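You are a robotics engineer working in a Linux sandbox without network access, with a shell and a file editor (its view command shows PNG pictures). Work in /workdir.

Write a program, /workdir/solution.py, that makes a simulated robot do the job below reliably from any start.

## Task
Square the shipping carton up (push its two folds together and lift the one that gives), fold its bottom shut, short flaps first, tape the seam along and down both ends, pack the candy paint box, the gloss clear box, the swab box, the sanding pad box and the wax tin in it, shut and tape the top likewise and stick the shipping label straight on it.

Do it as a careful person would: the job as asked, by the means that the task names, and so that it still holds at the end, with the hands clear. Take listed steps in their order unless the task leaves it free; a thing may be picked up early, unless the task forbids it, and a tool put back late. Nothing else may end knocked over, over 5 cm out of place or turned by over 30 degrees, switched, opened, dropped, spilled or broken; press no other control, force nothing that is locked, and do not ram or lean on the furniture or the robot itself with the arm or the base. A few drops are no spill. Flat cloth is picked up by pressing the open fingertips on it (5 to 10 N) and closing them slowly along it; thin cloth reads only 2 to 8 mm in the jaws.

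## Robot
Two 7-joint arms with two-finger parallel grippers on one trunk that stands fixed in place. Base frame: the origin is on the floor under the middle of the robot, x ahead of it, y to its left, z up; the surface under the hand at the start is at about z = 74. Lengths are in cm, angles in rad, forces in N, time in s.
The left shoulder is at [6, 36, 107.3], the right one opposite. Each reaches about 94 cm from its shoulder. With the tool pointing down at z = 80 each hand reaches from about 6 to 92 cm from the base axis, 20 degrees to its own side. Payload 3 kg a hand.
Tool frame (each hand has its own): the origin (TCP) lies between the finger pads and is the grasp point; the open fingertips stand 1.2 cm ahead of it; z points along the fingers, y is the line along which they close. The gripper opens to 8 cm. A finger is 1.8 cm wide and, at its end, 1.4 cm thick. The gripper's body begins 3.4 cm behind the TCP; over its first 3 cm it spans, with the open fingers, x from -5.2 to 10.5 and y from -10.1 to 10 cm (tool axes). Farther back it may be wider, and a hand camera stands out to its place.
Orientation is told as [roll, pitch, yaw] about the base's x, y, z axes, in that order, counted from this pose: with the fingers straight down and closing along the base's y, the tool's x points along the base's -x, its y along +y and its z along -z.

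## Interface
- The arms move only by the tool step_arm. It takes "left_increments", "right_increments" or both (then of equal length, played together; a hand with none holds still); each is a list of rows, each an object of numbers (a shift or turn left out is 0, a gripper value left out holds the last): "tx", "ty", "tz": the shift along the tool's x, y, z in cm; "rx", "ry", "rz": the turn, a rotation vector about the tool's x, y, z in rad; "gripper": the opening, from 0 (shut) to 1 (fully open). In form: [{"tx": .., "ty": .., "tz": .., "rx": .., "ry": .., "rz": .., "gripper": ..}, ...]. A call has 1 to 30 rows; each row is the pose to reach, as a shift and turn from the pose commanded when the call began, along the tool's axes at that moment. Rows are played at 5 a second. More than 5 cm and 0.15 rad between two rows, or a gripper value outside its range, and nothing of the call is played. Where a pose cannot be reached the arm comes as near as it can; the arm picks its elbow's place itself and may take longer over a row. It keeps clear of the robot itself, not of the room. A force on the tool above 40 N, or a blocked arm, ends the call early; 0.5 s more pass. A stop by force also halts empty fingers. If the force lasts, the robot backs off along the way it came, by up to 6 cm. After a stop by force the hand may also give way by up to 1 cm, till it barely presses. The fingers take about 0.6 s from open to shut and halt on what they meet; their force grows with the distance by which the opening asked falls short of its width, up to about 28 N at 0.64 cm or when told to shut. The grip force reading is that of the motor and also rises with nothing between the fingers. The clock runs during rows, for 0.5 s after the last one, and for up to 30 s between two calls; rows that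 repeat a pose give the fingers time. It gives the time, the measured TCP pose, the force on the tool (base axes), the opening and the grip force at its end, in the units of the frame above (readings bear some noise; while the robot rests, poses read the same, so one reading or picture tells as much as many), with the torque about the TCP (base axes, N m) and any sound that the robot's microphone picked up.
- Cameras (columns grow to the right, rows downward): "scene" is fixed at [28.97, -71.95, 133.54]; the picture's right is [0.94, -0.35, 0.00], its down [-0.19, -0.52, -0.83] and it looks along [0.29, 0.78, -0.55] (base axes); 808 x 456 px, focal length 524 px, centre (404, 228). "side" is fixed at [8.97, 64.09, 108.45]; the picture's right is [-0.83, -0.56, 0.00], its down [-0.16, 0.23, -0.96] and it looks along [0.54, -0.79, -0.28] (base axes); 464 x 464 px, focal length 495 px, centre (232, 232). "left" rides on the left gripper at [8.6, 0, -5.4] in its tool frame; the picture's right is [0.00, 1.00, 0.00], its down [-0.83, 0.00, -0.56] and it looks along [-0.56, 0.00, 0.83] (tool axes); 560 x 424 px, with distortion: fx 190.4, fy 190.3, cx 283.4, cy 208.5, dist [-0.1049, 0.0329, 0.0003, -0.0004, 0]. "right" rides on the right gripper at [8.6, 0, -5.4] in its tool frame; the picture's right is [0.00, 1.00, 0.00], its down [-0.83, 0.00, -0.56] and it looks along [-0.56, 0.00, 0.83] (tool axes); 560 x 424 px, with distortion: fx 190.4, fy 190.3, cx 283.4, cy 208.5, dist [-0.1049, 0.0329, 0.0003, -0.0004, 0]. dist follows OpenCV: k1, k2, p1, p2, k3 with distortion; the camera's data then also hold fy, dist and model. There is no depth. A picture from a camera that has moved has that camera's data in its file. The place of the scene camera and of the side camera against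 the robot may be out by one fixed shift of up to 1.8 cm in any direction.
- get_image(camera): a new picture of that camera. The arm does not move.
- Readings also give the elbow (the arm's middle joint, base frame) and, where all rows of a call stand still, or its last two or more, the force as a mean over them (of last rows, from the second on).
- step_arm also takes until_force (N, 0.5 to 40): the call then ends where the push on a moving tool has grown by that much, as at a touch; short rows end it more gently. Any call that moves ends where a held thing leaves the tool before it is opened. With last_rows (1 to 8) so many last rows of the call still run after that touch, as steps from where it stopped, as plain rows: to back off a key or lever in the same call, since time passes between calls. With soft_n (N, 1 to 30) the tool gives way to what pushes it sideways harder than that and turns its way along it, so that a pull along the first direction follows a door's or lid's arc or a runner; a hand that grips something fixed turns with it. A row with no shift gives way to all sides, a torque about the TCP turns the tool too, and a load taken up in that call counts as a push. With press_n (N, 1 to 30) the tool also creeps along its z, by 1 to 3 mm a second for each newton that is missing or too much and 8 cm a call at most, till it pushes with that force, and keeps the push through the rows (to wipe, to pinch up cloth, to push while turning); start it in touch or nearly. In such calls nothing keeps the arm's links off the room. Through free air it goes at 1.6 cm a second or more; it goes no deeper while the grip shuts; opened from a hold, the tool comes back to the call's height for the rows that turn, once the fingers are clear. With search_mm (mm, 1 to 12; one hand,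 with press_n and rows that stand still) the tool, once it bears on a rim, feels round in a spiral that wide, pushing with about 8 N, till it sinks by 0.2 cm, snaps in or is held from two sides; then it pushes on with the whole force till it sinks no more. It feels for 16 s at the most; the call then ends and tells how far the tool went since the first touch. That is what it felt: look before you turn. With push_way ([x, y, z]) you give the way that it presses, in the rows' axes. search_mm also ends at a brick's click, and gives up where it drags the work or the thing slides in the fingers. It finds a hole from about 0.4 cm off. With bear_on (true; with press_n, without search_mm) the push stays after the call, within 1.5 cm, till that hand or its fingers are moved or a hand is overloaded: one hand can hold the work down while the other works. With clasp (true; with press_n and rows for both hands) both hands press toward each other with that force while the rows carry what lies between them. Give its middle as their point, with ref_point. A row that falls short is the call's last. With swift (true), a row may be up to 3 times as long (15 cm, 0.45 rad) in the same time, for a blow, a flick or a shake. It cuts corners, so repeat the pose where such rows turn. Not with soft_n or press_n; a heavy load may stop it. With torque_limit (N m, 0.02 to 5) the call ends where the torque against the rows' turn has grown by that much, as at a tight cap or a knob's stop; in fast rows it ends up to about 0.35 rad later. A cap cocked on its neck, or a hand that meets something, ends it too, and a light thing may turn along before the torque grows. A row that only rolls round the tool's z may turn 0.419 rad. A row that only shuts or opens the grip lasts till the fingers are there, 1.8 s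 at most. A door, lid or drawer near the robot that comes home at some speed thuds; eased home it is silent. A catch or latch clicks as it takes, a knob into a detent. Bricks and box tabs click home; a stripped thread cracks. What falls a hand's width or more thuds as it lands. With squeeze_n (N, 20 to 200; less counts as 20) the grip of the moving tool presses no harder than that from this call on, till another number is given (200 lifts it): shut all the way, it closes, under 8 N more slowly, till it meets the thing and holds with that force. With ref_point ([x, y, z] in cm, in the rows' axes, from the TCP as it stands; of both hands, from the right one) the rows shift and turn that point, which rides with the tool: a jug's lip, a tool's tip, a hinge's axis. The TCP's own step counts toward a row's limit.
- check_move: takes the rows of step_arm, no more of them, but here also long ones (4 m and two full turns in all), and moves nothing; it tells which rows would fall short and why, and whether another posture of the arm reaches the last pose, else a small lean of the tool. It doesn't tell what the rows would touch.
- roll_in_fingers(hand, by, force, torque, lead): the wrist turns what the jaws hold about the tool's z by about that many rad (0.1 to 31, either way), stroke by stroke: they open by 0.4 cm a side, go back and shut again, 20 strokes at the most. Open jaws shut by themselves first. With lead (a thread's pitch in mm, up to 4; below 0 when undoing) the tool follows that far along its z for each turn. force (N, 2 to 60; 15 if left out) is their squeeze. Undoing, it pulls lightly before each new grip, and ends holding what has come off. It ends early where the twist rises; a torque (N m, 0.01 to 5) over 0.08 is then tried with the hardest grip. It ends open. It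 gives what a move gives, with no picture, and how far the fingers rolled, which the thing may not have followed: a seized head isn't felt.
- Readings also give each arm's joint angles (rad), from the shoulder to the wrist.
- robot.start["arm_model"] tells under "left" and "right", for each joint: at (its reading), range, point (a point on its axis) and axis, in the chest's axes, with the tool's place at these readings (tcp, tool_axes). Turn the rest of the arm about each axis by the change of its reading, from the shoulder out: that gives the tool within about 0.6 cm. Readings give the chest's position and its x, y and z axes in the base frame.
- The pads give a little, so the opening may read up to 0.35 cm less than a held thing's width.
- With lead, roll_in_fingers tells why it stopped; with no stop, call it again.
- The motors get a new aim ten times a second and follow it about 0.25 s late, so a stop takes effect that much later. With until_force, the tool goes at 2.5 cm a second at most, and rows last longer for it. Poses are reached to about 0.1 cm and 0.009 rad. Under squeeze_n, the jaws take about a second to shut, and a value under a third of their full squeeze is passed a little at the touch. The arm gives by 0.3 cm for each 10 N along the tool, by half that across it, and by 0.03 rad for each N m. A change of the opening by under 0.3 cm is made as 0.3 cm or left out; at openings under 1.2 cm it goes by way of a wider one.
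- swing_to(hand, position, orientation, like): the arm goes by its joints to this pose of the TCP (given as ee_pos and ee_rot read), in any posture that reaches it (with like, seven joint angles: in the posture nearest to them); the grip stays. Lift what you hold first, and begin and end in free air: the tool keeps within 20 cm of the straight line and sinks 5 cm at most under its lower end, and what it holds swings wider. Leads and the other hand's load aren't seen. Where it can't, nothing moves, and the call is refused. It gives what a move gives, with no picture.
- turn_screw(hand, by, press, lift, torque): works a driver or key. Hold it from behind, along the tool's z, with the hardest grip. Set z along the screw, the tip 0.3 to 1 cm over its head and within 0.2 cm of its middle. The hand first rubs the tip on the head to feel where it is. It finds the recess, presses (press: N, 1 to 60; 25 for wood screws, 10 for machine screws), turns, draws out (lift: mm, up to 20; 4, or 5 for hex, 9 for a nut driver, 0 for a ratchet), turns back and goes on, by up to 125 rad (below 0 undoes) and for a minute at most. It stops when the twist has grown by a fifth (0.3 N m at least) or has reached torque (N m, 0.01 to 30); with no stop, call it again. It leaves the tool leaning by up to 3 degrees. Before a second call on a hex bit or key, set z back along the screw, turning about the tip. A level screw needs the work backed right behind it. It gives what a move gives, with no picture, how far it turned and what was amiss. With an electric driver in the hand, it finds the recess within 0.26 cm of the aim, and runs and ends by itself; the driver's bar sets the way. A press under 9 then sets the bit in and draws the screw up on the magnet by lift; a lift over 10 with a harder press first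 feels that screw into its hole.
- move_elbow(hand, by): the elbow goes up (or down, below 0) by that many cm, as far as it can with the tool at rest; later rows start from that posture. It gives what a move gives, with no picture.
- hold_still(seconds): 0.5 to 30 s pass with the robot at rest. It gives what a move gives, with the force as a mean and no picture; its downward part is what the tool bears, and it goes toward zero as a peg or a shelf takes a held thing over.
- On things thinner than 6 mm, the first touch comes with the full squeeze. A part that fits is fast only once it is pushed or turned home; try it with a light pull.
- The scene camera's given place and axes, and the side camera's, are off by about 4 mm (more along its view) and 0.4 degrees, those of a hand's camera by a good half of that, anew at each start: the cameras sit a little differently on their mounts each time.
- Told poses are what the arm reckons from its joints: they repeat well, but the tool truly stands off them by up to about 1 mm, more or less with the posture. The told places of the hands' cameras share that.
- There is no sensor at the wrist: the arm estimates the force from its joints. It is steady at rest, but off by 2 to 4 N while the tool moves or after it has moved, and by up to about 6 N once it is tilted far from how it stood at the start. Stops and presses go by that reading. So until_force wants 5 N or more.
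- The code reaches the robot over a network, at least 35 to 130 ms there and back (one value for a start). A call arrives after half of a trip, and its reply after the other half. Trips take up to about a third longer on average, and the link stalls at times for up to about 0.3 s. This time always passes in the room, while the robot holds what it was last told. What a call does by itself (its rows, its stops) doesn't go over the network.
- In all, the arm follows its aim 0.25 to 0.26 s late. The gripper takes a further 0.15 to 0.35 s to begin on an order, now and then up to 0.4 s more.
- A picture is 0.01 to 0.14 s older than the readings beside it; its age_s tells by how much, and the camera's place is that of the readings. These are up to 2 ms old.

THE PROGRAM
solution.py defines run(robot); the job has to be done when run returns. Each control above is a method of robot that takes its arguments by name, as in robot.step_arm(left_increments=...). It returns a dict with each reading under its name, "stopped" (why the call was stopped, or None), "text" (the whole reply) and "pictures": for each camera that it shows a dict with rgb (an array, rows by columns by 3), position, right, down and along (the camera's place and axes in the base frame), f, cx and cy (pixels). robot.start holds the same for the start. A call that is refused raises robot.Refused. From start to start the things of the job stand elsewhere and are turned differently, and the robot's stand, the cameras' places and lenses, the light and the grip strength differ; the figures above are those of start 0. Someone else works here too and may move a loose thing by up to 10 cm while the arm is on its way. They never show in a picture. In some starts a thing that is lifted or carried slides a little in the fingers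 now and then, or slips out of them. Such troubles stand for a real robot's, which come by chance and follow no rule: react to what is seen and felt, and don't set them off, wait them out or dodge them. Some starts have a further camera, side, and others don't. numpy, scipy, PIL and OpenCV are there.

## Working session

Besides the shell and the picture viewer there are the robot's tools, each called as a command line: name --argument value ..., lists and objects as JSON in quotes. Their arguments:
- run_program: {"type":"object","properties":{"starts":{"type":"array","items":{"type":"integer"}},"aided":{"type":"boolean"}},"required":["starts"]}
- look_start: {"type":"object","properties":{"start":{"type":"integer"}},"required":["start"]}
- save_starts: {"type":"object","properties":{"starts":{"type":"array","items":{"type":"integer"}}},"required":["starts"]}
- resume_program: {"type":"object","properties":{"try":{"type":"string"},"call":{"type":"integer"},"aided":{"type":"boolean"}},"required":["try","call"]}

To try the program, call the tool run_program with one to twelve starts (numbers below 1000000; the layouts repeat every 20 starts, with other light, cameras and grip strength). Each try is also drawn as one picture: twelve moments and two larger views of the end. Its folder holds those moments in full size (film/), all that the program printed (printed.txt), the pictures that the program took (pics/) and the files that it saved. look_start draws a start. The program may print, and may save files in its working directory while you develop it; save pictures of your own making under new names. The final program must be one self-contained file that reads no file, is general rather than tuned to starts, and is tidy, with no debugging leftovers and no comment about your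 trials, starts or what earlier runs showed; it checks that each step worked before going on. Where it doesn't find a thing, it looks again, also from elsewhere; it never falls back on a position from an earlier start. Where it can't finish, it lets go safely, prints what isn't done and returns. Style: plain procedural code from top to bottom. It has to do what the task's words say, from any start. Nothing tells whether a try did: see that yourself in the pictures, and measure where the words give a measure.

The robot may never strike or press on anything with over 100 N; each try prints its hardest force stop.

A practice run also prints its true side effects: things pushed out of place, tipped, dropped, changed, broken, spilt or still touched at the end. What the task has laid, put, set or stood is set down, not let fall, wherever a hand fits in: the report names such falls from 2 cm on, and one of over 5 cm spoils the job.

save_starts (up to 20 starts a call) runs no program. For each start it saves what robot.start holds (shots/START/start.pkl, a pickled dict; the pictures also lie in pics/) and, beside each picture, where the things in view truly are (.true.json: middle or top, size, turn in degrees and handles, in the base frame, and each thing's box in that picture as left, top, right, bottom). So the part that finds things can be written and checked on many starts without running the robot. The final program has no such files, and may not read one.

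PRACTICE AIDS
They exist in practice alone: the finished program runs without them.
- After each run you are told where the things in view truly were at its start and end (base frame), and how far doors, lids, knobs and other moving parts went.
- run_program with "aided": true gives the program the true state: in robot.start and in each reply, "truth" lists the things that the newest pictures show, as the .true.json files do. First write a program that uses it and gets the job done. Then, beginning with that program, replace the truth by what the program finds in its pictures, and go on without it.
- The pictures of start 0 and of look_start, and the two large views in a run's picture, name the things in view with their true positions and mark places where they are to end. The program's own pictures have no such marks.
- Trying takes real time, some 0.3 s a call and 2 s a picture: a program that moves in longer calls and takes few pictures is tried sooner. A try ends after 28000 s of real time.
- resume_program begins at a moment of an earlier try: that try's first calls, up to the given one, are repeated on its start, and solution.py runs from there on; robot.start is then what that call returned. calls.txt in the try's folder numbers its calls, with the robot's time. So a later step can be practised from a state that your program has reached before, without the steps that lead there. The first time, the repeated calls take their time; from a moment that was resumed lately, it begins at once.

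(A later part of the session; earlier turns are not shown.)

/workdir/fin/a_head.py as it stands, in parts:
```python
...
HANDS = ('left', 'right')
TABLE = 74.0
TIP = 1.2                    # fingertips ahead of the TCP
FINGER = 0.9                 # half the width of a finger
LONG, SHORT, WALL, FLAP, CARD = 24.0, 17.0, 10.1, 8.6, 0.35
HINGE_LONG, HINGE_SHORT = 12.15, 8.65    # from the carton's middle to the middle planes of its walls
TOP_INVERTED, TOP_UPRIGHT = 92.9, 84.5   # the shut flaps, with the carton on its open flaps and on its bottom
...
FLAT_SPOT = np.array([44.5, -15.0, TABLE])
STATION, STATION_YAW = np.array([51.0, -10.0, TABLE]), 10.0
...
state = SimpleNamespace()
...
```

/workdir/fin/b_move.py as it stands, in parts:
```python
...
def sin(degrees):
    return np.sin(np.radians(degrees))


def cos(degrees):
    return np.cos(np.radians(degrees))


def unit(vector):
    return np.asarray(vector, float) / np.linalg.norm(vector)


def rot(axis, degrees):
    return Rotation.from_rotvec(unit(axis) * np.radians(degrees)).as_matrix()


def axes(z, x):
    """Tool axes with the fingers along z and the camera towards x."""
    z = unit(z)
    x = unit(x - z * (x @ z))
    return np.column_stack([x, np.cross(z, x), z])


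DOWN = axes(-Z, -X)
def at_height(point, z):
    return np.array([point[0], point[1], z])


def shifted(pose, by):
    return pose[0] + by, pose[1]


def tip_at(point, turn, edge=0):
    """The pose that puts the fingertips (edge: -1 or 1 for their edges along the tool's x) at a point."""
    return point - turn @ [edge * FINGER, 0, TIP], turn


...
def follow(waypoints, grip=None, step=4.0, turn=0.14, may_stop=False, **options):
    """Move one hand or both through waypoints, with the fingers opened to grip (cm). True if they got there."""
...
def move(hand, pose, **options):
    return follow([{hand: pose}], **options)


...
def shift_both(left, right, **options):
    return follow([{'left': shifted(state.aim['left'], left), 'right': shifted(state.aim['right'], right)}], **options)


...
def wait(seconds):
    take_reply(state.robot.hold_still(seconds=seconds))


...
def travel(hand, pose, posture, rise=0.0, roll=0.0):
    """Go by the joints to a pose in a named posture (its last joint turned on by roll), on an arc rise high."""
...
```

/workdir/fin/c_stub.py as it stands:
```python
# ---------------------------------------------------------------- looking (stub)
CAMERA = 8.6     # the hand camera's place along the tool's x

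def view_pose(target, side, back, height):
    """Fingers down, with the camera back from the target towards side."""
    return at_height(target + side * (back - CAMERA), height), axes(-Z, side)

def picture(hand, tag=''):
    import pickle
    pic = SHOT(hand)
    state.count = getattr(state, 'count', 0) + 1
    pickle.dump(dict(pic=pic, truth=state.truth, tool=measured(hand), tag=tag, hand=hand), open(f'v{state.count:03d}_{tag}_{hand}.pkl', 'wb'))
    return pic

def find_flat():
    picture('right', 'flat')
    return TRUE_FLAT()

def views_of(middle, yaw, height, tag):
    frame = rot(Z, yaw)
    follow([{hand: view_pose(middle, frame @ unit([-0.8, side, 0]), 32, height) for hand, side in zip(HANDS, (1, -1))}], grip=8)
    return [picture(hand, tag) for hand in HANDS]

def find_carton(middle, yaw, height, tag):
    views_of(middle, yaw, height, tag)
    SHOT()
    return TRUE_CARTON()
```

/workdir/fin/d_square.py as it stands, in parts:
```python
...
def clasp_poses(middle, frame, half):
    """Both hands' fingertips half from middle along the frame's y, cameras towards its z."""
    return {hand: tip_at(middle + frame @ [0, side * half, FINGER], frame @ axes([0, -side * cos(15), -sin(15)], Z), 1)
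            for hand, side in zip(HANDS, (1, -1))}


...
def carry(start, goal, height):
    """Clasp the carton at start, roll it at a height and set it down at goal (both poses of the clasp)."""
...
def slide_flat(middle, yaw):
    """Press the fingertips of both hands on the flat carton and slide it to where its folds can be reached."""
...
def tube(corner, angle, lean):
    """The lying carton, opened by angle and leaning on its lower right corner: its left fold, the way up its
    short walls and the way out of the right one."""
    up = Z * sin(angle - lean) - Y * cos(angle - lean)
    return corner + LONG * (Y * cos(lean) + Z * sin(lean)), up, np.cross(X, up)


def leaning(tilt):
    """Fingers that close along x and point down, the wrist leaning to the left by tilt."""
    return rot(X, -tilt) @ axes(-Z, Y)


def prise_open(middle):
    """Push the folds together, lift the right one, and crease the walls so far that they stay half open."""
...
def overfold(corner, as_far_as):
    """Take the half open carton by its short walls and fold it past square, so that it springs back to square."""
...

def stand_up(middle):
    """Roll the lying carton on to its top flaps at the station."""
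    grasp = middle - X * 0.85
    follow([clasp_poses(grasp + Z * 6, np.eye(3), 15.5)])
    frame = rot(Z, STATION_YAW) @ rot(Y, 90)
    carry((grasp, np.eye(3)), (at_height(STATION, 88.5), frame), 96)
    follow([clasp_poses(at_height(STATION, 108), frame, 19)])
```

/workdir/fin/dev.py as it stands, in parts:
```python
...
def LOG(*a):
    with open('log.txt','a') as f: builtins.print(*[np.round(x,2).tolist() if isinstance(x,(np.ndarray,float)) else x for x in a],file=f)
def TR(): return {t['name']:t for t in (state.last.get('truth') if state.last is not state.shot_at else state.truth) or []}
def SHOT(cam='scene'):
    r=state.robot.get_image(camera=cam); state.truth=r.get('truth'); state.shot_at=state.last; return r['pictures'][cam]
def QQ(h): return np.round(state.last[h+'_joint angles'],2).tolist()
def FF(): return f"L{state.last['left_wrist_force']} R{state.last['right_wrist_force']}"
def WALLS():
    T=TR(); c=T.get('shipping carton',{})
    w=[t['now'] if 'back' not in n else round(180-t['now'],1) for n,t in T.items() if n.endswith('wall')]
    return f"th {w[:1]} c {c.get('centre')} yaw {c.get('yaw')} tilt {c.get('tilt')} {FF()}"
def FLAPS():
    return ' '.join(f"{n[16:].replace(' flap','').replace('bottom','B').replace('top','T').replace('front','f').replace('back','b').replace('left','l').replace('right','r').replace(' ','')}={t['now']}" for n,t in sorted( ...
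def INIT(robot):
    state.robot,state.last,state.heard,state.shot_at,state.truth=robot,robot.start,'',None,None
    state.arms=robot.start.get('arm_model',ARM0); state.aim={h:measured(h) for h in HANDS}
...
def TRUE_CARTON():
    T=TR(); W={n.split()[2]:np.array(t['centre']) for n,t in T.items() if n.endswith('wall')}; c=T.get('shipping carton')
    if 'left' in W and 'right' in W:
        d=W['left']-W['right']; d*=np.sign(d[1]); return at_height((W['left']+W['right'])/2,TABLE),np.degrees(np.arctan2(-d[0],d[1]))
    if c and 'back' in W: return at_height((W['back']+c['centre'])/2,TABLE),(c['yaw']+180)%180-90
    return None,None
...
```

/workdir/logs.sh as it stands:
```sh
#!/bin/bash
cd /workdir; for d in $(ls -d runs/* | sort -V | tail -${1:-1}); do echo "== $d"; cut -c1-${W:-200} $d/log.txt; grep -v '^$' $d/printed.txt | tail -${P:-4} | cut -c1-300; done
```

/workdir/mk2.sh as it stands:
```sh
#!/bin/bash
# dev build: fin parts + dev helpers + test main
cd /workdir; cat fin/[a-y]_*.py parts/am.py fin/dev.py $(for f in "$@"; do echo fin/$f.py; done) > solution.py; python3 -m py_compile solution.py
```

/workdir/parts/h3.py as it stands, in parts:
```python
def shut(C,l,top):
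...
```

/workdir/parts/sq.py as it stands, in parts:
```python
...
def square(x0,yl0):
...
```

run_program --starts '[7]' --aided true

```text
start 7: the program ran to its end; ended at 86 s after 47 calls; force stops 0; side effects: none; picture: runs/044_start7/film.png
truly, at the start (base frame, cm): shipping carton middle [47.8, -11.1, 74.2], turned -78.0 degrees; candy paint box middle [38.3, 24.1, 76.7], turned 3.0 degrees; shipping carton inside top [43.4, -12.0, 82.8], turned -78.0 degrees; gloss clear box middle [54.3, 25.0, 76.7], turned 3.0 degrees; swab box middle [37.4, 14.1, 75.9], turned 3.0 degrees; sanding pad box middle [48.7, 14.7, 76.3], turned 3.0 degrees; wax tin middle [59.0, 15.3, 76.1], turned -87.0 degrees; shipping label middle [68.6, -29.7, 81.5], turned -75.0 degrees; label feeder middle [71.1, -29.0, 77.7], turned -75.0 degrees; shipping carton back top flap middle [60.5, -25.7, 75.2], turned to 0.0 degrees (shut 90.0, open 0.0); shipping carton back wall middle [51.3, -27.7, 75.2], turned to 178.0 degrees (shut 90.0, open 0.0); shipping carton right wall middle [52.1, -31.1, 74.5], turned to 2.0 degrees (shut 90.0, open 0.0); red tape gun middle [50.7, -47.5, 76.9], turned -2.0 degrees; shipping carton back bottom flap middle [42.1, -29.6, 75.2], turned to 0.0 degrees (shut 90.0, open 0.0); shipping carton right bottom flap middle [43.3, -33.0, 74.5], turned to -0.0 degrees (shut 90.0, open 0.0); goods board middle [47.6, 19.1, 74.4], turned -87.0 degrees
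truly, at the end (base frame, cm): shipping carton middle [42.3, -9.2, 87.6], turned -79.0 degrees; candy paint box middle [38.3, 24.1, 76.7], turned 3.0 degrees; shipping carton inside top [50.8, -7.5, 92.1], turned -79.0 degrees; gloss clear box middle [54.3, 25.0, 76.7], turned 3.0 degrees; swab box middle [37.4, 14.1, 75.9], turned 3.0 degrees; sanding pad box middle [48.7, 14.7, 76.3], turned 3.0 degrees; wax tin middle [59.0, 15.3, 76.1], turned -87.0 degrees; shipping label middle [68.6, -29.7, 81.5], turned -75.0 degrees; shipping carton left bottom flap middle [48.7, 2.2, 96.6], turned to 0.1 degrees (shut 90.0, open 0.0); shipping carton right bottom flap middle [53.2, -21.7, 96.6], turned to 0.0 degrees (shut 90.0, open 0.0); shipping carton left wall middle [48.7, 2.2, 87.6], turned to 74.5 degrees (shut 90.0, open 0.0); shipping carton right wall middle [53.2, -21.8, 87.6], turned to 74.5 degrees (shut 90.0, open 0.0); shipping carton front bottom flap middle [42.3, -9.2, 97.0], turned to 0.1 degrees (shut 90.0, open 0.0); shipping carton back bottom flap middle [59.6, -10.4, 97.0], turned to 0.1 degrees (shut 90.0, open 0.0); shipping carton left top flap middle [48.7, 2.2, 78.7], turned to 0.0 degrees (shut 90.0, open 0.0); shipping carton back wall middle [59.6, -10.4, 87.6], turned to 105.5 degrees (shut 90.0, open 0.0)
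truly, parts that move: shipping carton back top flap turns from 90 (shut) to 0 (open) degrees: 0 at the start, 0 to 0 on the way, 0 at the end; shipping carton back wall turns from 90 (shut) to 0 (open) degrees: 178 at the start, 45.1 to 178 on the way, 105.5 at the end; shipping carton right wall turns from 90 (shut) to 0 (open) degrees: 2 at the start, 2 to 134.9 on the way, 74.5 at the end; shipping carton back bottom flap turns from 90 (shut) to 0 (open) degrees: 0 at the start, 0 to 0.1 on the way, 0.1 at the end; shipping carton right bottom flap turns from 90 (shut) to 0 (open) degrees: -0 at the start, -0 to -0 on the way, 0 at the end; shipping carton left bottom flap turns from 90 (shut) to 0 (open) degrees: 0 at the start, 0 to 0.1 on the way, 0.1 at the end; shipping carton left wall turns from 90 (shut) to 0 (open) degrees: 2 at the start, 2 to 134.9 on the way, 74.5 at the end; shipping carton front bottom flap turns from 90 (shut) to 0 (open) degrees: 0 at the start, 0 to 0.1 on the way, 0.1 at the end
```

```bash
cd /workdir; W=400 ./logs.sh 1
```

```text
== runs/044_start7
flat [49.57, -19.41, 74.0] 12.0
slide {'left': 0.78, 'right': 1.04} L[-0.5, 0.4, 5.4] R[-0.4, -0.1, 9.5]
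flat [44.9, -15.3, 74.0] 0.0
pinch 26.3 0.98 th [2.1] c [44.9, -6.8, 74.2] yaw -90.0 tilt 0 L[-1.0, 25.8, 5.1] R[1.2, -26.4, 1.9]
open 10.0 th [9.9] c [45.0, -6.7, 74.2] yaw -90.0 tilt 0 L[0.5, 19.9, 2.7] R[0.8, -20.3, 1.2]
open 60.0 th [60.2] c [44.9, -16.8, 74.5] yaw -90.0 tilt 1 L[0.3, 3.4, -1.1] R[0.3, -1.7, 0.9]
open 100.0 th [100.5] c [44.9, -17.2, 76.7] yaw -90.0 tilt 12 L[1.0, 2.6, -2.3] R[0.9, -2.2, 0.3]
back th [49.9] c [44.8, -16.9, 74.2] yaw -90.0 tilt 0 L[0.6, 0.9, 0.0] R[0.7, -0.4, 0.9]
free th [49.5] c [44.8, -16.8, 74.2] yaw -90.0 tilt 0 L[2.4, 0.5, 0.6] R[0.2, -0.4, 1.5]
regrip th [49.4] c [44.9, -16.7, 74.2] yaw -90.0 tilt 0 L[-1.6, 5.4, 4.2] R[0.8, -5.2, 0.3]
90 th [89.7] c [44.9, -16.6, 74.2] yaw -90.0 tilt 0 L[0.2, 4.7, -0.9] R[-4.3, -6.9, 21.5]
over th [134.9] c [44.9, -19.8, 82.9] yaw -90.0 tilt 47 L[-0.1, 1.6, 0.2] R[0.6, -1.3, -1.1]
90 th [105.0] c [44.9, -20.5, 74.2] yaw -90.0 tilt 0 L[-0.1, -1.5, -0.6] R[-0.1, -1.2, 0.2]
rest th [94.7] c [44.9, -20.5, 74.2] yaw -90.0 tilt 0 L[0.8, 0.8, -1.2] R[0.7, 1.5, 0.2]
clasp 12.15 5.35
clasp 12.05 7.75
clasp 11.95 9.85
rolled [-0.92, 0.91, 1.26, 2.36, 1.26, 0.76, 2.07] [0.45, 0.7, -0.69, 1.92, 1.31, 2.21, 2.01] L[-0.7, 8.2, -1.4] R[3.8, -7.1, -2.2]
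down L[-0.2, 8.3, 1.0] R[4.0, -7.1, 1.6]
EXC    try: main(robot)
         ~~~~^^^^^^^
  File "solution.py", line 454, in main
    stand_up(corner + [0, LONG / 2, SHORT / 2])
    ~~~~~~~~^^^^^^^^^^^^^^^^^^^^^^^^^^^^^^^^^^^
  File "solution.py", line 411, in stand_up
    follow([clasp_poses(at_height(STATION, 108), frame, 19)])
    ~~~~~~^^^^^^^^^^^^^^^^^^^^^^^^^^^^^^^^^^^^^^^^^^^^^^^^^^^
  File "solution.py", line 152, in follow
    raise Trouble('a move ended early: ' + stop)
<run_path>.Trouble: a move ended early: a pose was out of reach
```

```bash
cd /workdir; for d in runs/00[5-9]* runs/01[0-8]*; do if grep -q "^14[05] th" $d/log.txt $d/printed.txt 2>/dev/null; then echo $d; cat $d/log.txt $d/printed.txt 2>/dev/null| cut -c1-150 | head -40; fi; done; grep -l "def overfold\|range(95" runs/*/solution.py
```

```text
runs/007_start15
27.9 th [2.0] c [48.1, -6.5, 74.2] tilt 0 L [6.41, 75.43] [26.9, 5.6] R [-36.36, 75.41] [-28.9, 0.6] [48.1     5.4125 75.4   ] [ 48.1    -35.4125  75.
10 th [10.5] c [48.1, -6.5, 74.2] tilt 0 L [6.43, 75.43] [19.7, 3.1] R [-36.13, 77.81] [-20.7, 1.6]
50 th [50.2] c [48.1, -14.0, 74.4] tilt 1 L [-0.8, 75.59] [3.3, -1.8] R [-38.19, 87.81] [-3.2, -0.7]
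100 th [100.6] c [48.1, -13.9, 76.7] tilt 12 L [-0.57, 79.45] [-0.1, -1.1] R [-27.28, 92.07] [-3.6, 0.0]
back th [49.8] c [48.1, -14.1, 74.2] tilt 0 L [-0.81, 75.56] [0.5, 1.5] R [-38.25, 87.74] [-1.3, 0.9]
free th [49.2] c [48.1, -13.9, 74.2] tilt 0 L [0.18, 80.56] [-0.8, -1.2] R [-38.22, 87.73] [-1.4, 0.4]
regrip th [48.2] c [48.1, -13.8, 74.2] tilt 0 L [-4.73, 80.57] [2.3, 2.7] R [-38.24, 87.73] [-3.2, 0.7]
90 th [90.9] c [48.1, -14.3, 74.2] tilt 0 L [-0.2, 81.82] [0.9, -0.4] R [-27.19, 91.08] [-5.9, 1.2]
slid th [87.7] c [48.2, -14.2, 74.8] tilt 3 L [-0.18, 81.84] [1.0, 0.9] R [-27.89, 88.75] [-1.7, 1.6]
up th [30.8] c [48.1, -8.8, 74.2] tilt 0 L [0.22, 95.11] [-1.0, -0.8] R [-28.24, 94.89] [0.7, 0.0]
turned th [30.8] c [48.1, -8.8, 74.2] tilt 0 L [0.21, 95.02] [0.2, 0.8] R [-28.25, 94.96] [0.1, 0.8]
low th [12.2] c [48.1, -8.7, 74.5] tilt 1 L [0.25, 88.34] [0.1, 1.7] R [-28.23, 88.31] [1.0, 3.1]
 | t 42.0 carton [48.1, -8.7, 74.5] yaw -90.0 tilt 1 {'back wall': 167.8, 'right wall': 12.2, 'left wall': 12.2, 'back B': 0.0, 'right B': -0.0, 'back
115 th [10.7] c [48.1, -8.6, 74.2] tilt 0 L [-1.36, 88.33] [1.2, 0.5] R [-26.61, 88.32] [0.3, 1.3]
   105 th [8.4] c [48.1, -8.6, 74.2] tilt 0 L [-0.9, 87.63] [-0.4, 0.2] R [-27.12, 87.61] [0.9, 0.9]
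   95 th [8.4] c [48.1, -8.6, 74.2] tilt 0 L [-0.11, 87.63] [-2.0, 0.0] R [-27.87, 87.63] [2.3, 1.3]
   85 th [8.4] c [48.1, -8.6, 74.2] tilt 0 L [0.54, 87.64] [-2.2, -0.2] R [-28.6, 87.67] [1.4, 0.6]
   75 th [8.4] c [48.1, -8.6, 74.2] tilt 0 L [1.22, 87.66] [-1.5, 0.2] R [-29.25, 87.7] [1.8, 1.6]
   65 th [8.4] c [48.1, -8.6, 74.2] tilt 0 L [1.81, 87.66] [-2.2, 0.0] R [-29.86, 87.67] [1.9, 2.0]
   55 th [8.4] c [48.1, -8.6, 74.2] tilt 0 L [2.38, 87.66] [-0.7, 0.0] R [-30.35, 87.67] [0.5, 1.2]
   45 th [8.4] c [48.1, -8.6, 74.2] tilt 0 L [2.77, 87.65] [-1.3, 0.2] R [-30.81, 87.63] [2.2, 0.8]
130 th [8.4] c [48.1, -8.6, 74.2] tilt 0 L [-2.1, 88.35] [0.7, 1.2] R [-25.99, 88.35] [0.1, 1.0]
   120 th [8.4] c [48.1, -8.6, 74.2] tilt 0 L [-1.62, 87.67] [-0.6, 0.3] R [-26.39, 87.66] [2.3, 1.5]
   110 th [8.4] c [48.1, -8.6, 74.2] tilt 0 L [-1.15, 87.67] [-1.7, 0.1] R [-26.83, 87.65] [2.5, 1.1]
   100 th [8.4] c [48.1, -8.6, 74.2] tilt 0 L [-0.47, 87.69] [-1.6, -0.6] R [-27.49, 87.65] [1.9, 1.4]
   90 th [8.4] c [48.1, -8.6, 74.2] tilt 0 L [0.24, 87.67] [-0.4, 0.1] R [-28.23, 87.65] [0.0, -0.1]
   80 th [8.4] c [48.1, -8.6, 74.2] tilt 0 L [0.94, 87.69] [-0.7, 0.5] R [-28.95, 87.68] [2.1, 0.3]
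   70 th [8.4] c [48.1, -8.6, 74.2] tilt 0 L [1.57, 87.66] [1.0, 0.2] R [-29.57, 87.69] [1.6, 1.0]
   60 th [8.4] c [48.1, -8.6, 74.2] tilt 0 L [2.13, 87.67] [-2.2, -0.1] R [-30.13, 87.61] [1.5, 0.2]
145 th [8.4] c [48.1, -8.6, 74.2] tilt 0 L [-2.65, 88.36] [2.2, 0.3] R [-25.37, 88.32] [-0.8, 1.2]
   135 th [8.3] c [48.1, -8.6, 74.2] tilt 0 L [-2.25, 87.69] [-0.8, -0.2] R [-25.76, 87.65] [2.3, 0.8]
   125 th [8.3] c [48.1, -8.6, 74.2] tilt 0 L [-1.83, 87.68] [-1.6, 0.2] R [-26.21, 87.65] [2.0, 0.8]
   115 th [8.3] c [48.1, -8.6, 74.2] tilt 0 L [-1.37, 87.67] [-1.2, 0.4] R [-26.62, 87.67] [2.5, 1.4]
   105 th [8.3] c [48.1, -8.6, 74.2] tilt 0 L [-0.87, 87.68] [-2.4, 0.2] R [-27.13, 87.7] [2.8, 0.8]
   95 th [8.3] c [48.1, -8.6, 74.2] tilt 0 L [-0.16, 87.69] [-1.0, 0.3] R [-27.92, 87.67] [2.1, 0.8]
   85 th [8.3] c [48.1, -8.6, 74.2] tilt 0 L [0.58, 87.64] [-1.5, -0.2] R [-28.63, 87.66] [1.3, 0.2]
   75 th [8.3] c [48.1, -8.6, 74.2] tilt 0 L [1.3, 87.64] [-0.7, 0.4] R [-29.27, 87.64] [2.9, 0.3]
runs/009_start15
palm th [92.7] c [48.1, -14.3, 74.2] tilt 0 L [-0.08, 81.82] [2.6, 0.1] R [-27.05, 88.16] [-3.8, 16.3]
th [95.6] c [48.1, -14.1, 74.2] tilt 0 L [1.79, 81.78] [-0.9, -0.3] R [-26.14, 87.83] [-3.7, 6.5]
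th [95.5] c [48.2, -14.0, 74.2] tilt 0 L [17.88, 103.73] [-0.8, -0.9] R [-26.14, 87.83] [-2.9, 6.9]
125 th [52.3] c [48.2, 3.3, 74.2] tilt 0 L [17.83, 103.76] [-0.9, -0.4] R [-20.47, 84.73] [-5.7, 5.2]
   115 th [44.9] c [48.2, 3.3, 74.2] tilt 0 L [17.83, 103.75] [-1.0, -0.4] R [-21.89, 86.04] [-1.7, 0.9]
   105 th [35.2] c [48.2, 3.3, 74.2] tilt 0 L [17.84, 103.75] [-1.0, -0.3] R [-23.82, 87.05] [-1.2, -0.1]
   95 th [35.2] c [48.2, 3.3, 74.2] tilt 0 L [17.84, 103.76] [-0.8, 0.0] R [-25.95, 87.6] [-0.7, 1.1]
145 th [16.0] c [48.2, 3.5, 74.2] tilt 0 L [17.84, 103.76] [-1.1, 0.1] R [-19.53, 80.7] [-1.7, 1.2]
   135 th [16.0] c [48.2, 3.5, 74.2] tilt 0 L [17.84, 103.75] [-1.4, 0.2] R [-19.45, 82.86] [-1.9, -0.9]
   125 th [16.0] c [48.2, 3.5, 74.2] tilt 0 L [17.83, 103.75] [-1.8, 0.2] R [-20.36, 84.63] [-2.3, 0.2]
   115 th [16.0] c [48.2, 3.5, 74.2] tilt 0 L [17.84, 103.75] [-1.4, -0.1] R [-21.92, 86.04] [-1.2, -0.4]
   105 th [16.0] c [48.2, 3.5, 74.2] tilt 0 L [17.84, 103.75] [-1.3, 0.1] R [-23.86, 87.09] [-0.7, 0.5]
   95 th [16.0] c [48.2, 3.5, 74.2] tilt 0 L [17.84, 103.75] [-0.8, 0.0] R [-25.97, 87.57] [-0.9, -0.3]
th [16.0] c [48.2, 3.5, 74.2] tilt 0 L [17.83, 103.75] [-0.8, -0.1] R [-25.94, 89.07] [-2.2, -0.1]
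th [16.0] c [48.2, 3.5, 74.2] tilt 0 L [17.84, 103.76] [-0.8, 0.1] R [-27.92, 89.08] [-0.8, 0.0]
th [16.0] c [48.2, 3.5, 74.2] tilt 0 L [17.84, 103.75] [-0.8, 0.1] R [-29.99, 89.11] [-1.1, -1.0]
th [16.0] c [48.2, 3.5, 74.2] tilt 0 L [17.84, 103.75] [-0.7, 0.0] R [-31.97, 89.07] [0.3, 0.2]
th [16.0] c [48.2, 3.5, 74.2] tilt 0 L [17.84, 103.75] [-0.8, 0.0] R [-33.97, 89.06] [-1.1, 0.3]
th [16.0] c [48.2, 3.5, 74.2] tilt 0 L [17.83, 103.75] [-0.9, 0.1] R [-35.94, 89.05] [-0.5, 0.5]
runs/011_start15
95 th [91.5] c [48.2, -14.7, 74.5] tilt 2 L [-0.27, 83.84] [3.5, -1.1] R [-27.16, 90.07] [-6.2, 2.6]
100 th [95.7] c [48.2, -15.5, 74.2] tilt 0 L [-0.44, 85.88] [7.5, -1.9] R [-27.28, 90.09] [-9.2, 3.0]
105 th [107.0] c [48.2, -16.0, 76.1] tilt 9 L [-1.0, 87.96] [5.5, -0.8] R [-27.3, 89.95] [-5.9, 0.9]
110 th [113.7] c [48.2, -16.3, 77.4] tilt 16 L [-1.63, 89.98] [2.3, -0.9] R [-27.37, 89.83] [-5.0, 1.8]
115 th [120.1] c [48.2, -16.8, 78.6] tilt 22 L [-2.49, 91.91] [3.5, -1.0] R [-27.42, 89.73] [-5.1, 0.1]
120 th [125.6] c [48.2, -17.2, 79.7] tilt 27 L [-3.53, 93.81] [2.6, -1.2] R [-27.53, 89.59] [-4.4, -0.2]
125 th [130.7] c [48.2, -17.8, 80.6] tilt 33 L [-4.65, 95.6] [3.0, -0.9] R [-27.64, 89.5] [-2.8, 0.3]
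130 th [135.0] c [48.2, -17.9, 81.7] tilt 39 L [-5.94, 97.19] [1.5, -0.2] R [-27.6, 89.28] [-3.2, 0.2]
135 th [135.0] c [48.2, -17.0, 82.9] tilt 47 L [-7.34, 98.75] [1.4, -0.7] R [-27.64, 89.3] [-2.4, -0.1]
140 th [135.0] c [48.2, -16.1, 84.1] tilt 56 L [-8.93, 100.18] [2.4, 0.6] R [-27.65, 89.28] [-2.9, -0.5]
145 th [135.0] c [48.2, -15.3, 84.9] tilt 65 L [-10.45, 101.48] [3.3, 0.5] R [-27.69, 89.29] [-3.5, -0.2]
135 th [127.9] c [48.2, -14.0, 84.2] tilt 58 L [-7.36, 98.8] [-0.8, 1.9] R [-27.65, 89.28] [-3.0, -0.6]
125 th [121.9] c [48.2, -13.0, 83.5] tilt 52 L [-4.7, 95.59] [0.7, 1.3] R [-27.6, 89.39] [-3.5, -0.8]
115 th [126.3] c [48.2, -19.3, 77.9] tilt 18 L [-2.59, 91.94] [1.5, 1.4] R [-27.49, 89.77] [-3.4, 0.0]
105 th [114.0] c [48.2, -18.7, 75.4] tilt 6 L [-1.14, 87.96] [2.5, 1.2] R [-27.26, 89.96] [-4.9, 0.8]
95 th [108.2] c [48.2, -18.7, 74.2] tilt 0 L [-0.44, 83.87] [-0.1, 2.8] R [-27.13, 90.09] [-2.8, 0.1]
85 th [108.2] c [48.2, -18.7, 74.2] tilt 0 L [-0.44, 79.69] [-0.6, 0.9] R [-27.13, 90.1] [-2.5, 0.0]
th [104.5] c [48.2, -18.7, 74.2] tilt 0 L [0.53, 79.7] [-1.3, 0.6] R [-28.15, 90.07] [-0.7, 0.4]
th [101.1] c [48.2, -18.7, 74.2] tilt 0 L [1.59, 79.72] [-2.8, 0.5] R [-29.05, 90.1] [0.4, 0.6]
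th [97.3] c [48.2, -18.7, 74.2] tilt 0 L [2.5, 79.72] [-1.7, 0.6] R [-30.05, 90.08] [-2.9, -0.8]
th [93.3] c [48.2, -18.7, 74.2] tilt 0 L [3.53, 79.7] [-1.8, 1.0] R [-31.05, 90.04] [0.4, 0.2]
th [90.3] c [48.2, -18.7, 74.2] tilt 0 L [4.53, 79.72] [-1.7, 0.5] R [-32.09, 90.03] [-2.5, 0.1]
th [90.2] c [48.2, -18.7, 74.2] tilt 0 L [5.55, 79.71] [-0.5, -0.2] R [-33.09, 90.02] [-0.3, 0.4]
runs/011_start15/solution.py
runs/042_start0/solution.py
runs/043_start0/solution.py
runs/043_start7/solution.py
runs/044_start7/solution.py
```

```bash
cd /workdir; python3 - <<'EOF'
s=open('fin/d_square.py').read()
a=s.index("def overfold"); b=s.index("def stand_up")
s=s[:a]+'''def overfold(corner, start, seconds):
    """Take the half open carton by its short walls and hold it far past square, so that it springs back to square."""
    def hands(angle, squeeze=0.1):
        share = min(1.0, (angle - 50) / 40)
        fold, up, out = tube(corner, angle, max(0.0, angle - 90))
        left = fold + up * (6.4 + share) - out * (CARD - squeeze)
        right = corner + up * SHORT + out * CARD + Y * squeeze - Z * (0.4 + share)
        return {'left': tip_at(left, leaning(10 + 42 * share), -1),
                'right': tip_at(right, leaning(-np.interp(angle, [90, 135], [0, 42])), 1)}

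    move('left', shifted(hands(start)['left'], Y + Z), step=2)
    follow([hands(start)], step=0.5)
    LOG('regrip', WALLS())
    follow([hands(angle) for angle in np.arange(start, 90, 2.5)])
    LOG('90', WALLS())
    follow([hands(angle, 0.2) for angle in np.linspace(90, 134, 23)])
    LOG('over', WALLS())
    wait(seconds)
    follow([hands(angle, 0.2) for angle in np.linspace(134, 90, 19)[1:]])
    LOG('90', WALLS())
    shift_both(Y * 1.5 + Z * 0.3, -Y * 7, step=0.5)
    shift_both(Z * 8, Z * 2)
    LOG('rest', WALLS())


'''+s[b:]
open('fin/d_square.py','w').write(s)
EOF
cat > fin/t2.py <<'EOF'
def main(robot):
    INIT(robot); SHOT()
    state.aim['right']=(state.aim['right'][0],axes(-Z,Y))
    corner=np.array([44.9,-28.8,74.35]); start=50
    for sec in (3,3,6,15):
        overfold(corner,start,sec); SHOT(); wait(10); SHOT(); LOG(sec,WALLS())
        T=TR(); corner[1]=T['shipping carton']['centre'][1]-12; start=min(88,[t['now'] for n,t in T.items() if n.endswith('t wall')][0])
        move('right',tip_at(corner+[0,-17*cos(start)-1.5,15.7],leaning(0),1))
EOF
./mk2.sh t2; sed -n 22,34p runs/044_start7/calls.txt | cut -c1-120
```

```text
22 34.0 s step_arm
23 37.0 s step_arm
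24 40.5 s hold_still
25 43.9 s step_arm
26 44.8 s step_arm
27 46.0 s step_arm
28 47.1 s step_arm
29 48.3 s step_arm
30 51.9 s step_arm
31 57.4 s step_arm
32 61.6 s step_arm
33 63.5 s step_arm
34 64.5 s step_arm
```

resume_program --try "044_start7" --call 27 --aided true

```text
start 7: the program ran to its end; ended at 192 s after 49 calls; force stops 0; side effects: none; picture: runs/045_start7/film.png
truly, at the start (base frame, cm): shipping carton middle [47.8, -11.1, 74.2], turned -78.0 degrees; candy paint box middle [38.3, 24.1, 76.7], turned 3.0 degrees; shipping carton inside top [43.4, -12.0, 82.8], turned -78.0 degrees; gloss clear box middle [54.3, 25.0, 76.7], turned 3.0 degrees; swab box middle [37.4, 14.1, 75.9], turned 3.0 degrees; sanding pad box middle [48.7, 14.7, 76.3], turned 3.0 degrees; wax tin middle [59.0, 15.3, 76.1], turned -87.0 degrees; shipping label middle [68.6, -29.7, 81.5], turned -75.0 degrees; label feeder middle [71.1, -29.0, 77.7], turned -75.0 degrees; shipping carton back top flap middle [60.5, -25.7, 75.2], turned to 0.0 degrees (shut 90.0, open 0.0); shipping carton back wall middle [51.3, -27.7, 75.2], turned to 178.0 degrees (shut 90.0, open 0.0); shipping carton right wall middle [52.1, -31.1, 74.5], turned to 2.0 degrees (shut 90.0, open 0.0); red tape gun middle [50.7, -47.5, 76.9], turned -2.0 degrees; shipping carton back bottom flap middle [42.1, -29.6, 75.2], turned to 0.0 degrees (shut 90.0, open 0.0); shipping carton right bottom flap middle [43.3, -33.0, 74.5], turned to -0.0 degrees (shut 90.0, open 0.0); goods board middle [47.6, 19.1, 74.4], turned -87.0 degrees
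truly, at the end (base frame, cm): shipping carton middle [45.1, -31.6, 74.2], turned -90.0 degrees; candy paint box middle [38.3, 24.1, 76.7], turned 3.0 degrees; shipping carton inside top [40.7, -31.6, 82.8], turned -90.0 degrees; gloss clear box middle [54.3, 25.0, 76.7], turned 3.0 degrees; swab box middle [37.4, 14.1, 75.9], turned 3.0 degrees; sanding pad box middle [48.7, 14.7, 76.3], turned 3.0 degrees; wax tin middle [59.0, 15.3, 76.1], turned -87.0 degrees; shipping label middle [68.6, -29.7, 81.5], turned -75.0 degrees; shipping carton left wall middle [45.1, -18.6, 82.8], turned to 95.3 degrees (shut 90.0, open 0.0); shipping carton right wall middle [45.2, -43.0, 82.9], turned to 95.3 degrees (shut 90.0, open 0.0); shipping carton left bottom flap middle [36.1, -18.7, 82.8], turned to 0.1 degrees (shut 90.0, open 0.0); shipping carton right bottom flap middle [36.2, -43.0, 82.8], turned to 0.0 degrees (shut 90.0, open 0.0); shipping carton left top flap middle [54.1, -18.6, 82.8], turned to 0.0 degrees (shut 90.0, open 0.0); shipping carton right top flap middle [54.1, -42.9, 82.8], turned to 1.6 degrees (shut 90.0, open 0.0); shipping carton back wall middle [45.1, -30.0, 91.5], turned to 84.7 degrees (shut 90.0, open 0.0); red tape gun middle [50.7, -49.9, 76.9], turned -3.0 degrees
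truly, parts that move: shipping carton back top flap turns from 90 (shut) to 0 (open) degrees: 0 at the start, 0 to 0 on the way, 0 at the end; shipping carton back wall turns from 90 (shut) to 0 (open) degrees: 178 at the start, 45 to 178 on the way, 84.7 at the end; shipping carton right wall turns from 90 (shut) to 0 (open) degrees: 2 at the start, 2 to 135 on the way, 95.3 at the end; shipping carton back bottom flap turns from 90 (shut) to 0 (open) degrees: 0 at the start, 0 to 0.1 on the way, 0.1 at the end; shipping carton right bottom flap turns from 90 (shut) to 0 (open) degrees: -0 at the start, -0 to -0 on the way, 0 at the end; shipping carton left bottom flap turns from 90 (shut) to 0 (open) degrees: 0 at the start, 0 to 0.1 on the way, 0.1 at the end; shipping carton left wall turns from 90 (shut) to 0 (open) degrees: 2 at the start, 2 to 135 on the way, 95.3 at the end; shipping carton front bottom flap turns from 90 (shut) to 0 (open) degrees: 0 at the start, 0 to 0.1 on the way, 0.1 at the end
```

```bash
cd /workdir; W=400 ./logs.sh 1
```

```text
== runs/045_start7
regrip th [49.0] c [44.9, -16.6, 74.2] yaw -90.0 tilt 0 L[-0.6, 6.2, 4.9] R[0.0, -5.5, 0.3]
90 th [89.2] c [44.9, -17.3, 74.2] yaw -90.0 tilt 0 L[0.1, 0.7, 0.0] R[1.5, -1.6, 1.8]
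over th [135.0] c [44.9, -19.9, 82.7] yaw -90.0 tilt 46 L[0.0, 1.9, 0.1] R[1.8, -0.7, -1.0]
90 th [108.7] c [45.0, -21.9, 74.2] yaw -90.0 tilt 0 L[-0.3, -1.5, -0.1] R[0.1, -0.3, 0.2]
rest th [87.6] c [45.0, -21.9, 74.2] yaw -90.0 tilt 0 L[0.6, 0.0, -0.3] R[0.8, 0.0, -2.0]
3 th [87.6] c [45.0, -21.9, 74.2] yaw -90.0 tilt 0 L[0.4, -0.6, -0.6] R[0.8, -0.5, -1.7]
regrip th [89.3] c [45.0, -22.4, 74.2] yaw -90.0 tilt 0 L[0.8, 2.6, -0.3] R[0.8, -2.2, 0.1]
90 th [89.3] c [45.0, -22.4, 74.2] yaw -90.0 tilt 0 L[1.0, 2.4, -0.4] R[0.8, -1.9, 0.3]
over th [135.0] c [45.1, -25.0, 82.8] yaw -90.0 tilt 46 L[0.7, 2.5, -0.7] R[1.6, -1.0, 0.2]
90 th [110.4] c [45.1, -27.5, 74.2] yaw -90.0 tilt 0 L[0.4, 0.0, -0.4] R[-0.8, -1.0, 0.7]
rest th [92.7] c [45.1, -27.5, 74.2] yaw -90.0 tilt 0 L[0.0, 1.2, -0.3] R[1.8, 0.7, -0.6]
3 th [92.7] c [45.1, -27.5, 74.2] yaw -90.0 tilt 0 L[-0.4, 0.9, 0.1] R[1.4, 0.5, -0.3]
regrip th [89.3] c [45.0, -27.8, 74.2] yaw -90.0 tilt 0 L[0.3, 1.0, 0.2] R[0.0, -1.1, 0.9]
90 th [89.3] c [45.0, -27.9, 74.2] yaw -90.0 tilt 0 L[0.3, 0.9, 0.3] R[0.1, -1.4, 0.6]
over th [135.0] c [45.1, -30.5, 82.9] yaw -90.0 tilt 47 L[0.1, 1.7, 0.7] R[1.9, -2.9, 0.2]
90 th [97.5] c [45.1, -29.3, 74.2] yaw -90.0 tilt 0 L[-0.2, 0.3, 1.1] R[0.1, 0.0, -0.1]
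rest th [95.3] c [45.1, -29.3, 74.2] yaw -90.0 tilt 0 L[0.8, -1.0, -1.0] R[0.3, 0.1, 0.0]
6 th [95.3] c [45.1, -29.3, 74.2] yaw -90.0 tilt 0 L[0.3, -1.0, -0.3] R[0.5, 0.4, 0.3]
regrip th [89.2] c [45.0, -29.6, 74.2] yaw -89.0 tilt 0 L[-0.5, 4.5, -0.5] R[0.6, -2.7, 0.5]
90 th [89.2] c [45.0, -29.6, 74.2] yaw -89.0 tilt 0 L[-0.7, 3.6, -0.4] R[0.3, -2.3, 0.2]
over th [134.9] c [45.2, -32.3, 82.8] yaw -90.0 tilt 46 L[0.3, 1.9, -1.2] R[2.0, -0.9, 0.7]
90 th [99.2] c [45.1, -31.6, 74.2] yaw -90.0 tilt 0 L[-0.4, 0.8, 0.9] R[-0.3, -0.9, 0.3]
rest th [95.3] c [45.1, -31.6, 74.2] yaw -90.0 tilt 0 L[-1.2, 0.0, -2.0] R[0.2, 0.3, -0.4]
15 th [95.3] c [45.1, -31.6, 74.2] yaw -90.0 tilt 0 L[-0.9, 0.2, -1.5] R[-0.2, 0.6, -0.2]
```

```bash
cd /workdir; python3 - <<'EOF'
s=open('fin/d_square.py').read()
a=s.index("def overfold")
s=s[:a]+'''def overfold(corner, start, seconds):
    """Take the half open carton by its short walls and hold it far past square, so that it springs back to square."""
    def hands(angle, squeeze=0.1, slid=0.0):
        share = min(1.0, (angle - 50) / 40)
        fold, up, out = tube(corner + Y * slid, angle, max(0.0, angle - 90))
        left = fold + up * (6.4 + share) - out * (CARD - squeeze)
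        right = corner + up * SHORT + out * CARD + Y * (squeeze + slid) - Z * (0.4 + share)
        return {'left': tip_at(left, leaning(10 + 42 * share), -1),
                'right': tip_at(right, leaning(-np.interp(angle, [90, 135], [0, 42])), 1)}

    follow([{'left': shifted(hands(start)['left'], Y + Z), 'right': hands(start)['right']}], step=2)
    follow([hands(start)], step=0.5)
    follow([hands(angle) for angle in np.arange(start, 90, 2.5)])
    follow([hands(angle, 0.2, np.interp(angle, [105, 134], [0, 4])) for angle in np.linspace(90, 134, 23)])
    LOG('over', WALLS())
    wait(seconds)
    follow([hands(angle, 0.2, 4) for angle in np.linspace(134, 98, 16)[1:]])
    LOG('98', WALLS())
    shift_both(Y * 1.5 + Z * 0.3, -Y * 8, step=0.5)
    shift_both(Z * 16, Z * 12)
    LOG('rest', WALLS())


def reach_for_clasp(middle, frame):
    """Bring both hands beside the carton, above where they will clasp it."""
    above = at_height(middle, 104)
    for hand, pose in clasp_poses(above, rot(Z, yaw_of(frame)), 21).items():
        travel(hand, pose, 'clasp', rise=3)
    follow([clasp_poses(above - Z * 7, frame, 17)], grip=3.6)
    LOG('reach', QQ('left'), QQ('right'))


def yaw_of(frame):
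    return np.degrees(np.arctan2(-frame[0, 1], frame[1, 1]))


def stand_up(middle, yaw):
    """Roll the lying carton on to its top flaps at the station."""
    frame = rot(Z, yaw)
    grasp = at_height(middle, TABLE + CARD + SHORT / 2) - frame[:, 0] * 0.85
    reach_for_clasp(grasp, frame)
    goal = rot(Z, STATION_YAW) @ rot(Y, 90)
    carry((grasp, frame), (at_height(STATION, 88.5), goal), 96)
    follow([clasp_poses(at_height(STATION, 96), goal, 18)])
    follow([clasp_poses(at_height(STATION, 104), rot(Z, STATION_YAW), 21)])


'''
s=s.replace('''    return {hand: tip_at(middle + frame @ [0, side * half, FINGER], frame @ axes([0, -side * cos(15), -sin(15)], Z), 1)
''','''    frame = frame @ rot(Y, -10)
    return {hand: tip_at(middle + frame @ [0, side * half, FINGER], frame @ axes([0, -side * cos(15), -sin(15)], Z), 1)
''')
open('fin/d_square.py','w').write(s)
s=open('fin/c_stub.py').read()
a=s.index("def views_of")
s=s[:a]+'''def views_of(middle, yaw, height, tag, posture=False):
    frame = rot(Z, yaw)
    poses = {hand: view_pose(middle, frame @ unit([-0.6, side, 0]), 30, height) for hand, side in zip(HANDS, (1, -1))}
    if posture:
        for hand, side in zip(HANDS, (1, -1)):
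            travel(hand, poses[hand], 'down', roll=-side * 50, rise=3)
    follow([poses], grip=8)
    return [picture(hand, tag) for hand in HANDS]

def find_carton(middle, yaw, height, tag, posture=False):
    views_of(middle, yaw, height, tag, posture)
    SHOT()
    LOG(tag, WALLS(), FLAPS(), QQ('left'), QQ('right'))
    return TRUE_CARTON()


'''
open('fin/c_stub.py','w').write(s)
EOF
cat > fin/e_flaps.py <<'EOF'
# ---------------------------------------------------------------- folding the flaps

def folding(hinge, inward, camera, angle, clear=0.0):
    """The pose of a wide open hand whose one finger pushes a flap, folded inward by angle."""
    along, back = inward * sin(angle) + Z * cos(angle), Z * sin(angle) - inward * cos(angle)
    fingers, sideways = inward * sin(20) - Z * cos(20), inward * cos(20) + Z * sin(20)
    tip = hinge + along * 4.2 + back * (CARD / 2 + 0.7 * abs(sideways @ back) + clear)
    return tip - sideways * 4.7 - fingers * TIP, axes(fingers, camera)


def raised(poses, by):
    return {hand: shifted(pose, Z * by) for hand, pose in poses.items()}


def fold_short_flaps(middle, yaw):
    """Fold both short flaps far into the carton and hold them there, so that they stay level."""
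    across, along, _ = rot(Z, yaw).T

    def hands(angle, clear=0.0):
        return {hand: folding(middle + along * side * HINGE_LONG - Z * 0.55, -along * side, -across, angle, clear)
                for hand, side in zip(HANDS, (1, -1))}

    follow([raised(hands(0, 2), 12)], grip=8)
    follow([hands(0, 2)], step=2)
    follow([hands(angle) for angle in np.linspace(0, 149, 26)])
    LOG('short', FF(), QQ('left'), QQ('right'))
    wait(8)
    follow([hands(angle) for angle in np.linspace(149, 70, 10)[1:]])
    follow([raised(hands(70), 17)])


def fold_long_flaps(middle, yaw):
    """Fold both long flaps down and hold them there, so that they stay half shut."""
    across, along, _ = rot(Z, yaw).T

    def hands(angle, clear=0.0, aside=0.0):
        return {hand: shifted(folding(middle - across * side * HINGE_SHORT - Z * 0.2, across * side, along * side,
                                      angle, clear), along * side * aside) for hand, side in zip(HANDS, (1, -1))}

    follow([raised(hands(0, 2, 24), 14)], grip=8)
    follow([raised(hands(0, 2, 20), 2)])
    LOG('aside', QQ('left'), QQ('right'))
    follow([hands(0, 2)], step=2.5)
    follow([hands(angle) for angle in np.linspace(0, 90, 19)])
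    LOG('long', FF(), QQ('left'), QQ('right'))
    wait(8)
    follow([hands(angle) for angle in np.linspace(90, 35, 7)[1:]])
    follow([raised(hands(35), 10), raised(hands(35, 0, 22), 12)])


EOF
cat > fin/t1.py <<'EOF'
def main(robot):
    INIT(robot)
    follow([{'right': view_pose(FLAT_SPOT, -X, 9, 108), 'left': (np.array([52., 30, 105]), DOWN)}])
    middle, yaw = find_flat(); LOG('flat', middle, yaw)
    slide_flat(middle, yaw)
    follow([{'right': view_pose(FLAT_SPOT, -X, 9, 108), 'left': (np.array([48., 22, 105]), axes(-Z, Y))}])
    middle, yaw = find_flat(); LOG('flat', middle, yaw)
    corner = prise_open(middle)
    overfold(corner, 50, 4.3)
    middle, yaw = find_carton(corner + Y * 12, 0, 106, 'lying')
    stand_up(middle, yaw)
    middle, yaw = find_carton(STATION, 10, 112, 'stand', True)
    fold_short_flaps(at_height(middle, TOP_INVERTED), yaw)
    middle, yaw = find_carton(STATION, 10, 112, 'short')
    fold_long_flaps(at_height(middle, TOP_INVERTED), yaw)
    middle, yaw = find_carton(STATION, 10, 112, 'long')
EOF
./mk2.sh t1
```

```text
(no output)
```

run_program --starts '[4]' --aided true

```text
start 4: the program ran to its end; ended at 151 s after 79 calls; force stops 0; side effects: none; picture: runs/046_start4/film.png
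truly, at the start (base frame, cm): shipping carton middle [45.7, -8.4, 74.2], turned -78.0 degrees; candy paint box middle [41.4, 27.1, 76.7], turned -14.0 degrees; shipping carton inside top [41.3, -9.3, 82.8], turned -78.0 degrees; gloss clear box middle [56.9, 23.3, 76.7], turned -14.0 degrees; swab box middle [37.6, 17.8, 75.9], turned -14.0 degrees; sanding pad box middle [48.5, 15.1, 76.3], turned -14.0 degrees; wax tin middle [58.6, 12.6, 76.1], turned -104.0 degrees; shipping label middle [69.7, -26.8, 81.5], turned -96.0 degrees; shipping carton back wall middle [49.1, -25.0, 75.2], turned to 178.0 degrees (shut 90.0, open 0.0); shipping carton back top flap middle [58.3, -23.1, 75.2], turned to 0.0 degrees (shut 90.0, open 0.0); shipping carton right wall middle [49.8, -28.5, 74.5], turned to 2.0 degrees (shut 90.0, open 0.0); shipping carton back bottom flap middle [39.9, -26.9, 75.2], turned to 0.0 degrees (shut 90.0, open 0.0); shipping carton right bottom flap middle [41.0, -30.3, 74.5], turned to -0.0 degrees (shut 90.0, open 0.0); red tape gun middle [48.9, -44.9, 76.9], turned 6.0 degrees; label feeder middle [72.3, -27.1, 77.7], turned -96.0 degrees; goods board middle [48.8, 19.6, 74.4], turned -104.0 degrees
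truly, at the end (base frame, cm): shipping carton middle [42.5, -11.6, 87.6], turned -80.0 degrees; candy paint box middle [41.4, 27.1, 76.7], turned -14.0 degrees; shipping carton inside top [51.0, -10.1, 92.1], turned -80.0 degrees; gloss clear box middle [56.9, 23.3, 76.7], turned -14.0 degrees; swab box middle [37.6, 17.8, 75.9], turned -14.0 degrees; sanding pad box middle [48.5, 15.1, 76.3], turned -14.0 degrees; wax tin middle [58.6, 12.6, 76.1], turned -104.0 degrees; shipping label middle [69.7, -26.8, 81.5], turned -96.0 degrees; shipping carton back bottom flap middle [59.6, -8.7, 97.0], turned to 0.1 degrees (shut 90.0, open 0.0); shipping carton front bottom flap middle [42.5, -11.6, 97.0], turned to 0.0 degrees (shut 90.0, open 0.0); shipping carton back wall middle [59.6, -8.7, 87.6], turned to 90.4 degrees (shut 90.0, open 0.0); shipping carton left bottom flap middle [49.7, -2.4, 92.4], turned to 88.8 degrees (shut 90.0, open 0.0); shipping carton right bottom flap middle [52.4, -17.9, 92.6], turned to 86.8 degrees (shut 90.0, open 0.0); shipping carton back top flap middle [59.6, -8.7, 78.3], turned to 0.1 degrees (shut 90.0, open 0.0); shipping carton left wall middle [49.0, 1.9, 87.6], turned to 89.6 degrees (shut 90.0, open 0.0); shipping carton front top flap middle [42.6, -11.5, 78.3], turned to 0.8 degrees (shut 90.0, open 0.0)
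truly, parts that move: shipping carton back wall turns from 90 (shut) to 0 (open) degrees: 178 at the start, 45.3 to 178 on the way, 90.4 at the end; shipping carton back top flap turns from 90 (shut) to 0 (open) degrees: 0 at the start, 0 to 0.1 on the way, 0.1 at the end; shipping carton right wall turns from 90 (shut) to 0 (open) degrees: 2 at the start, 2 to 134.7 on the way, 89.6 at the end; shipping carton back bottom flap turns from 90 (shut) to 0 (open) degrees: 0 at the start, 0 to 0.1 on the way, 0.1 at the end; shipping carton right bottom flap turns from 90 (shut) to 0 (open) degrees: -0 at the start, -0 to 143.8 on the way, 86.8 at the end; shipping carton left wall turns from 90 (shut) to 0 (open) degrees: 2 at the start, 2 to 134.7 on the way, 89.6 at the end; shipping carton front bottom flap turns from 90 (shut) to 0 (open) degrees: 0 at the start, 0 to 0.1 on the way, 0 at the end; shipping carton left bottom flap turns from 90 (shut) to 0 (open) degrees: 0 at the start, 0 to 146.9 on the way, 88.8 at the end
```

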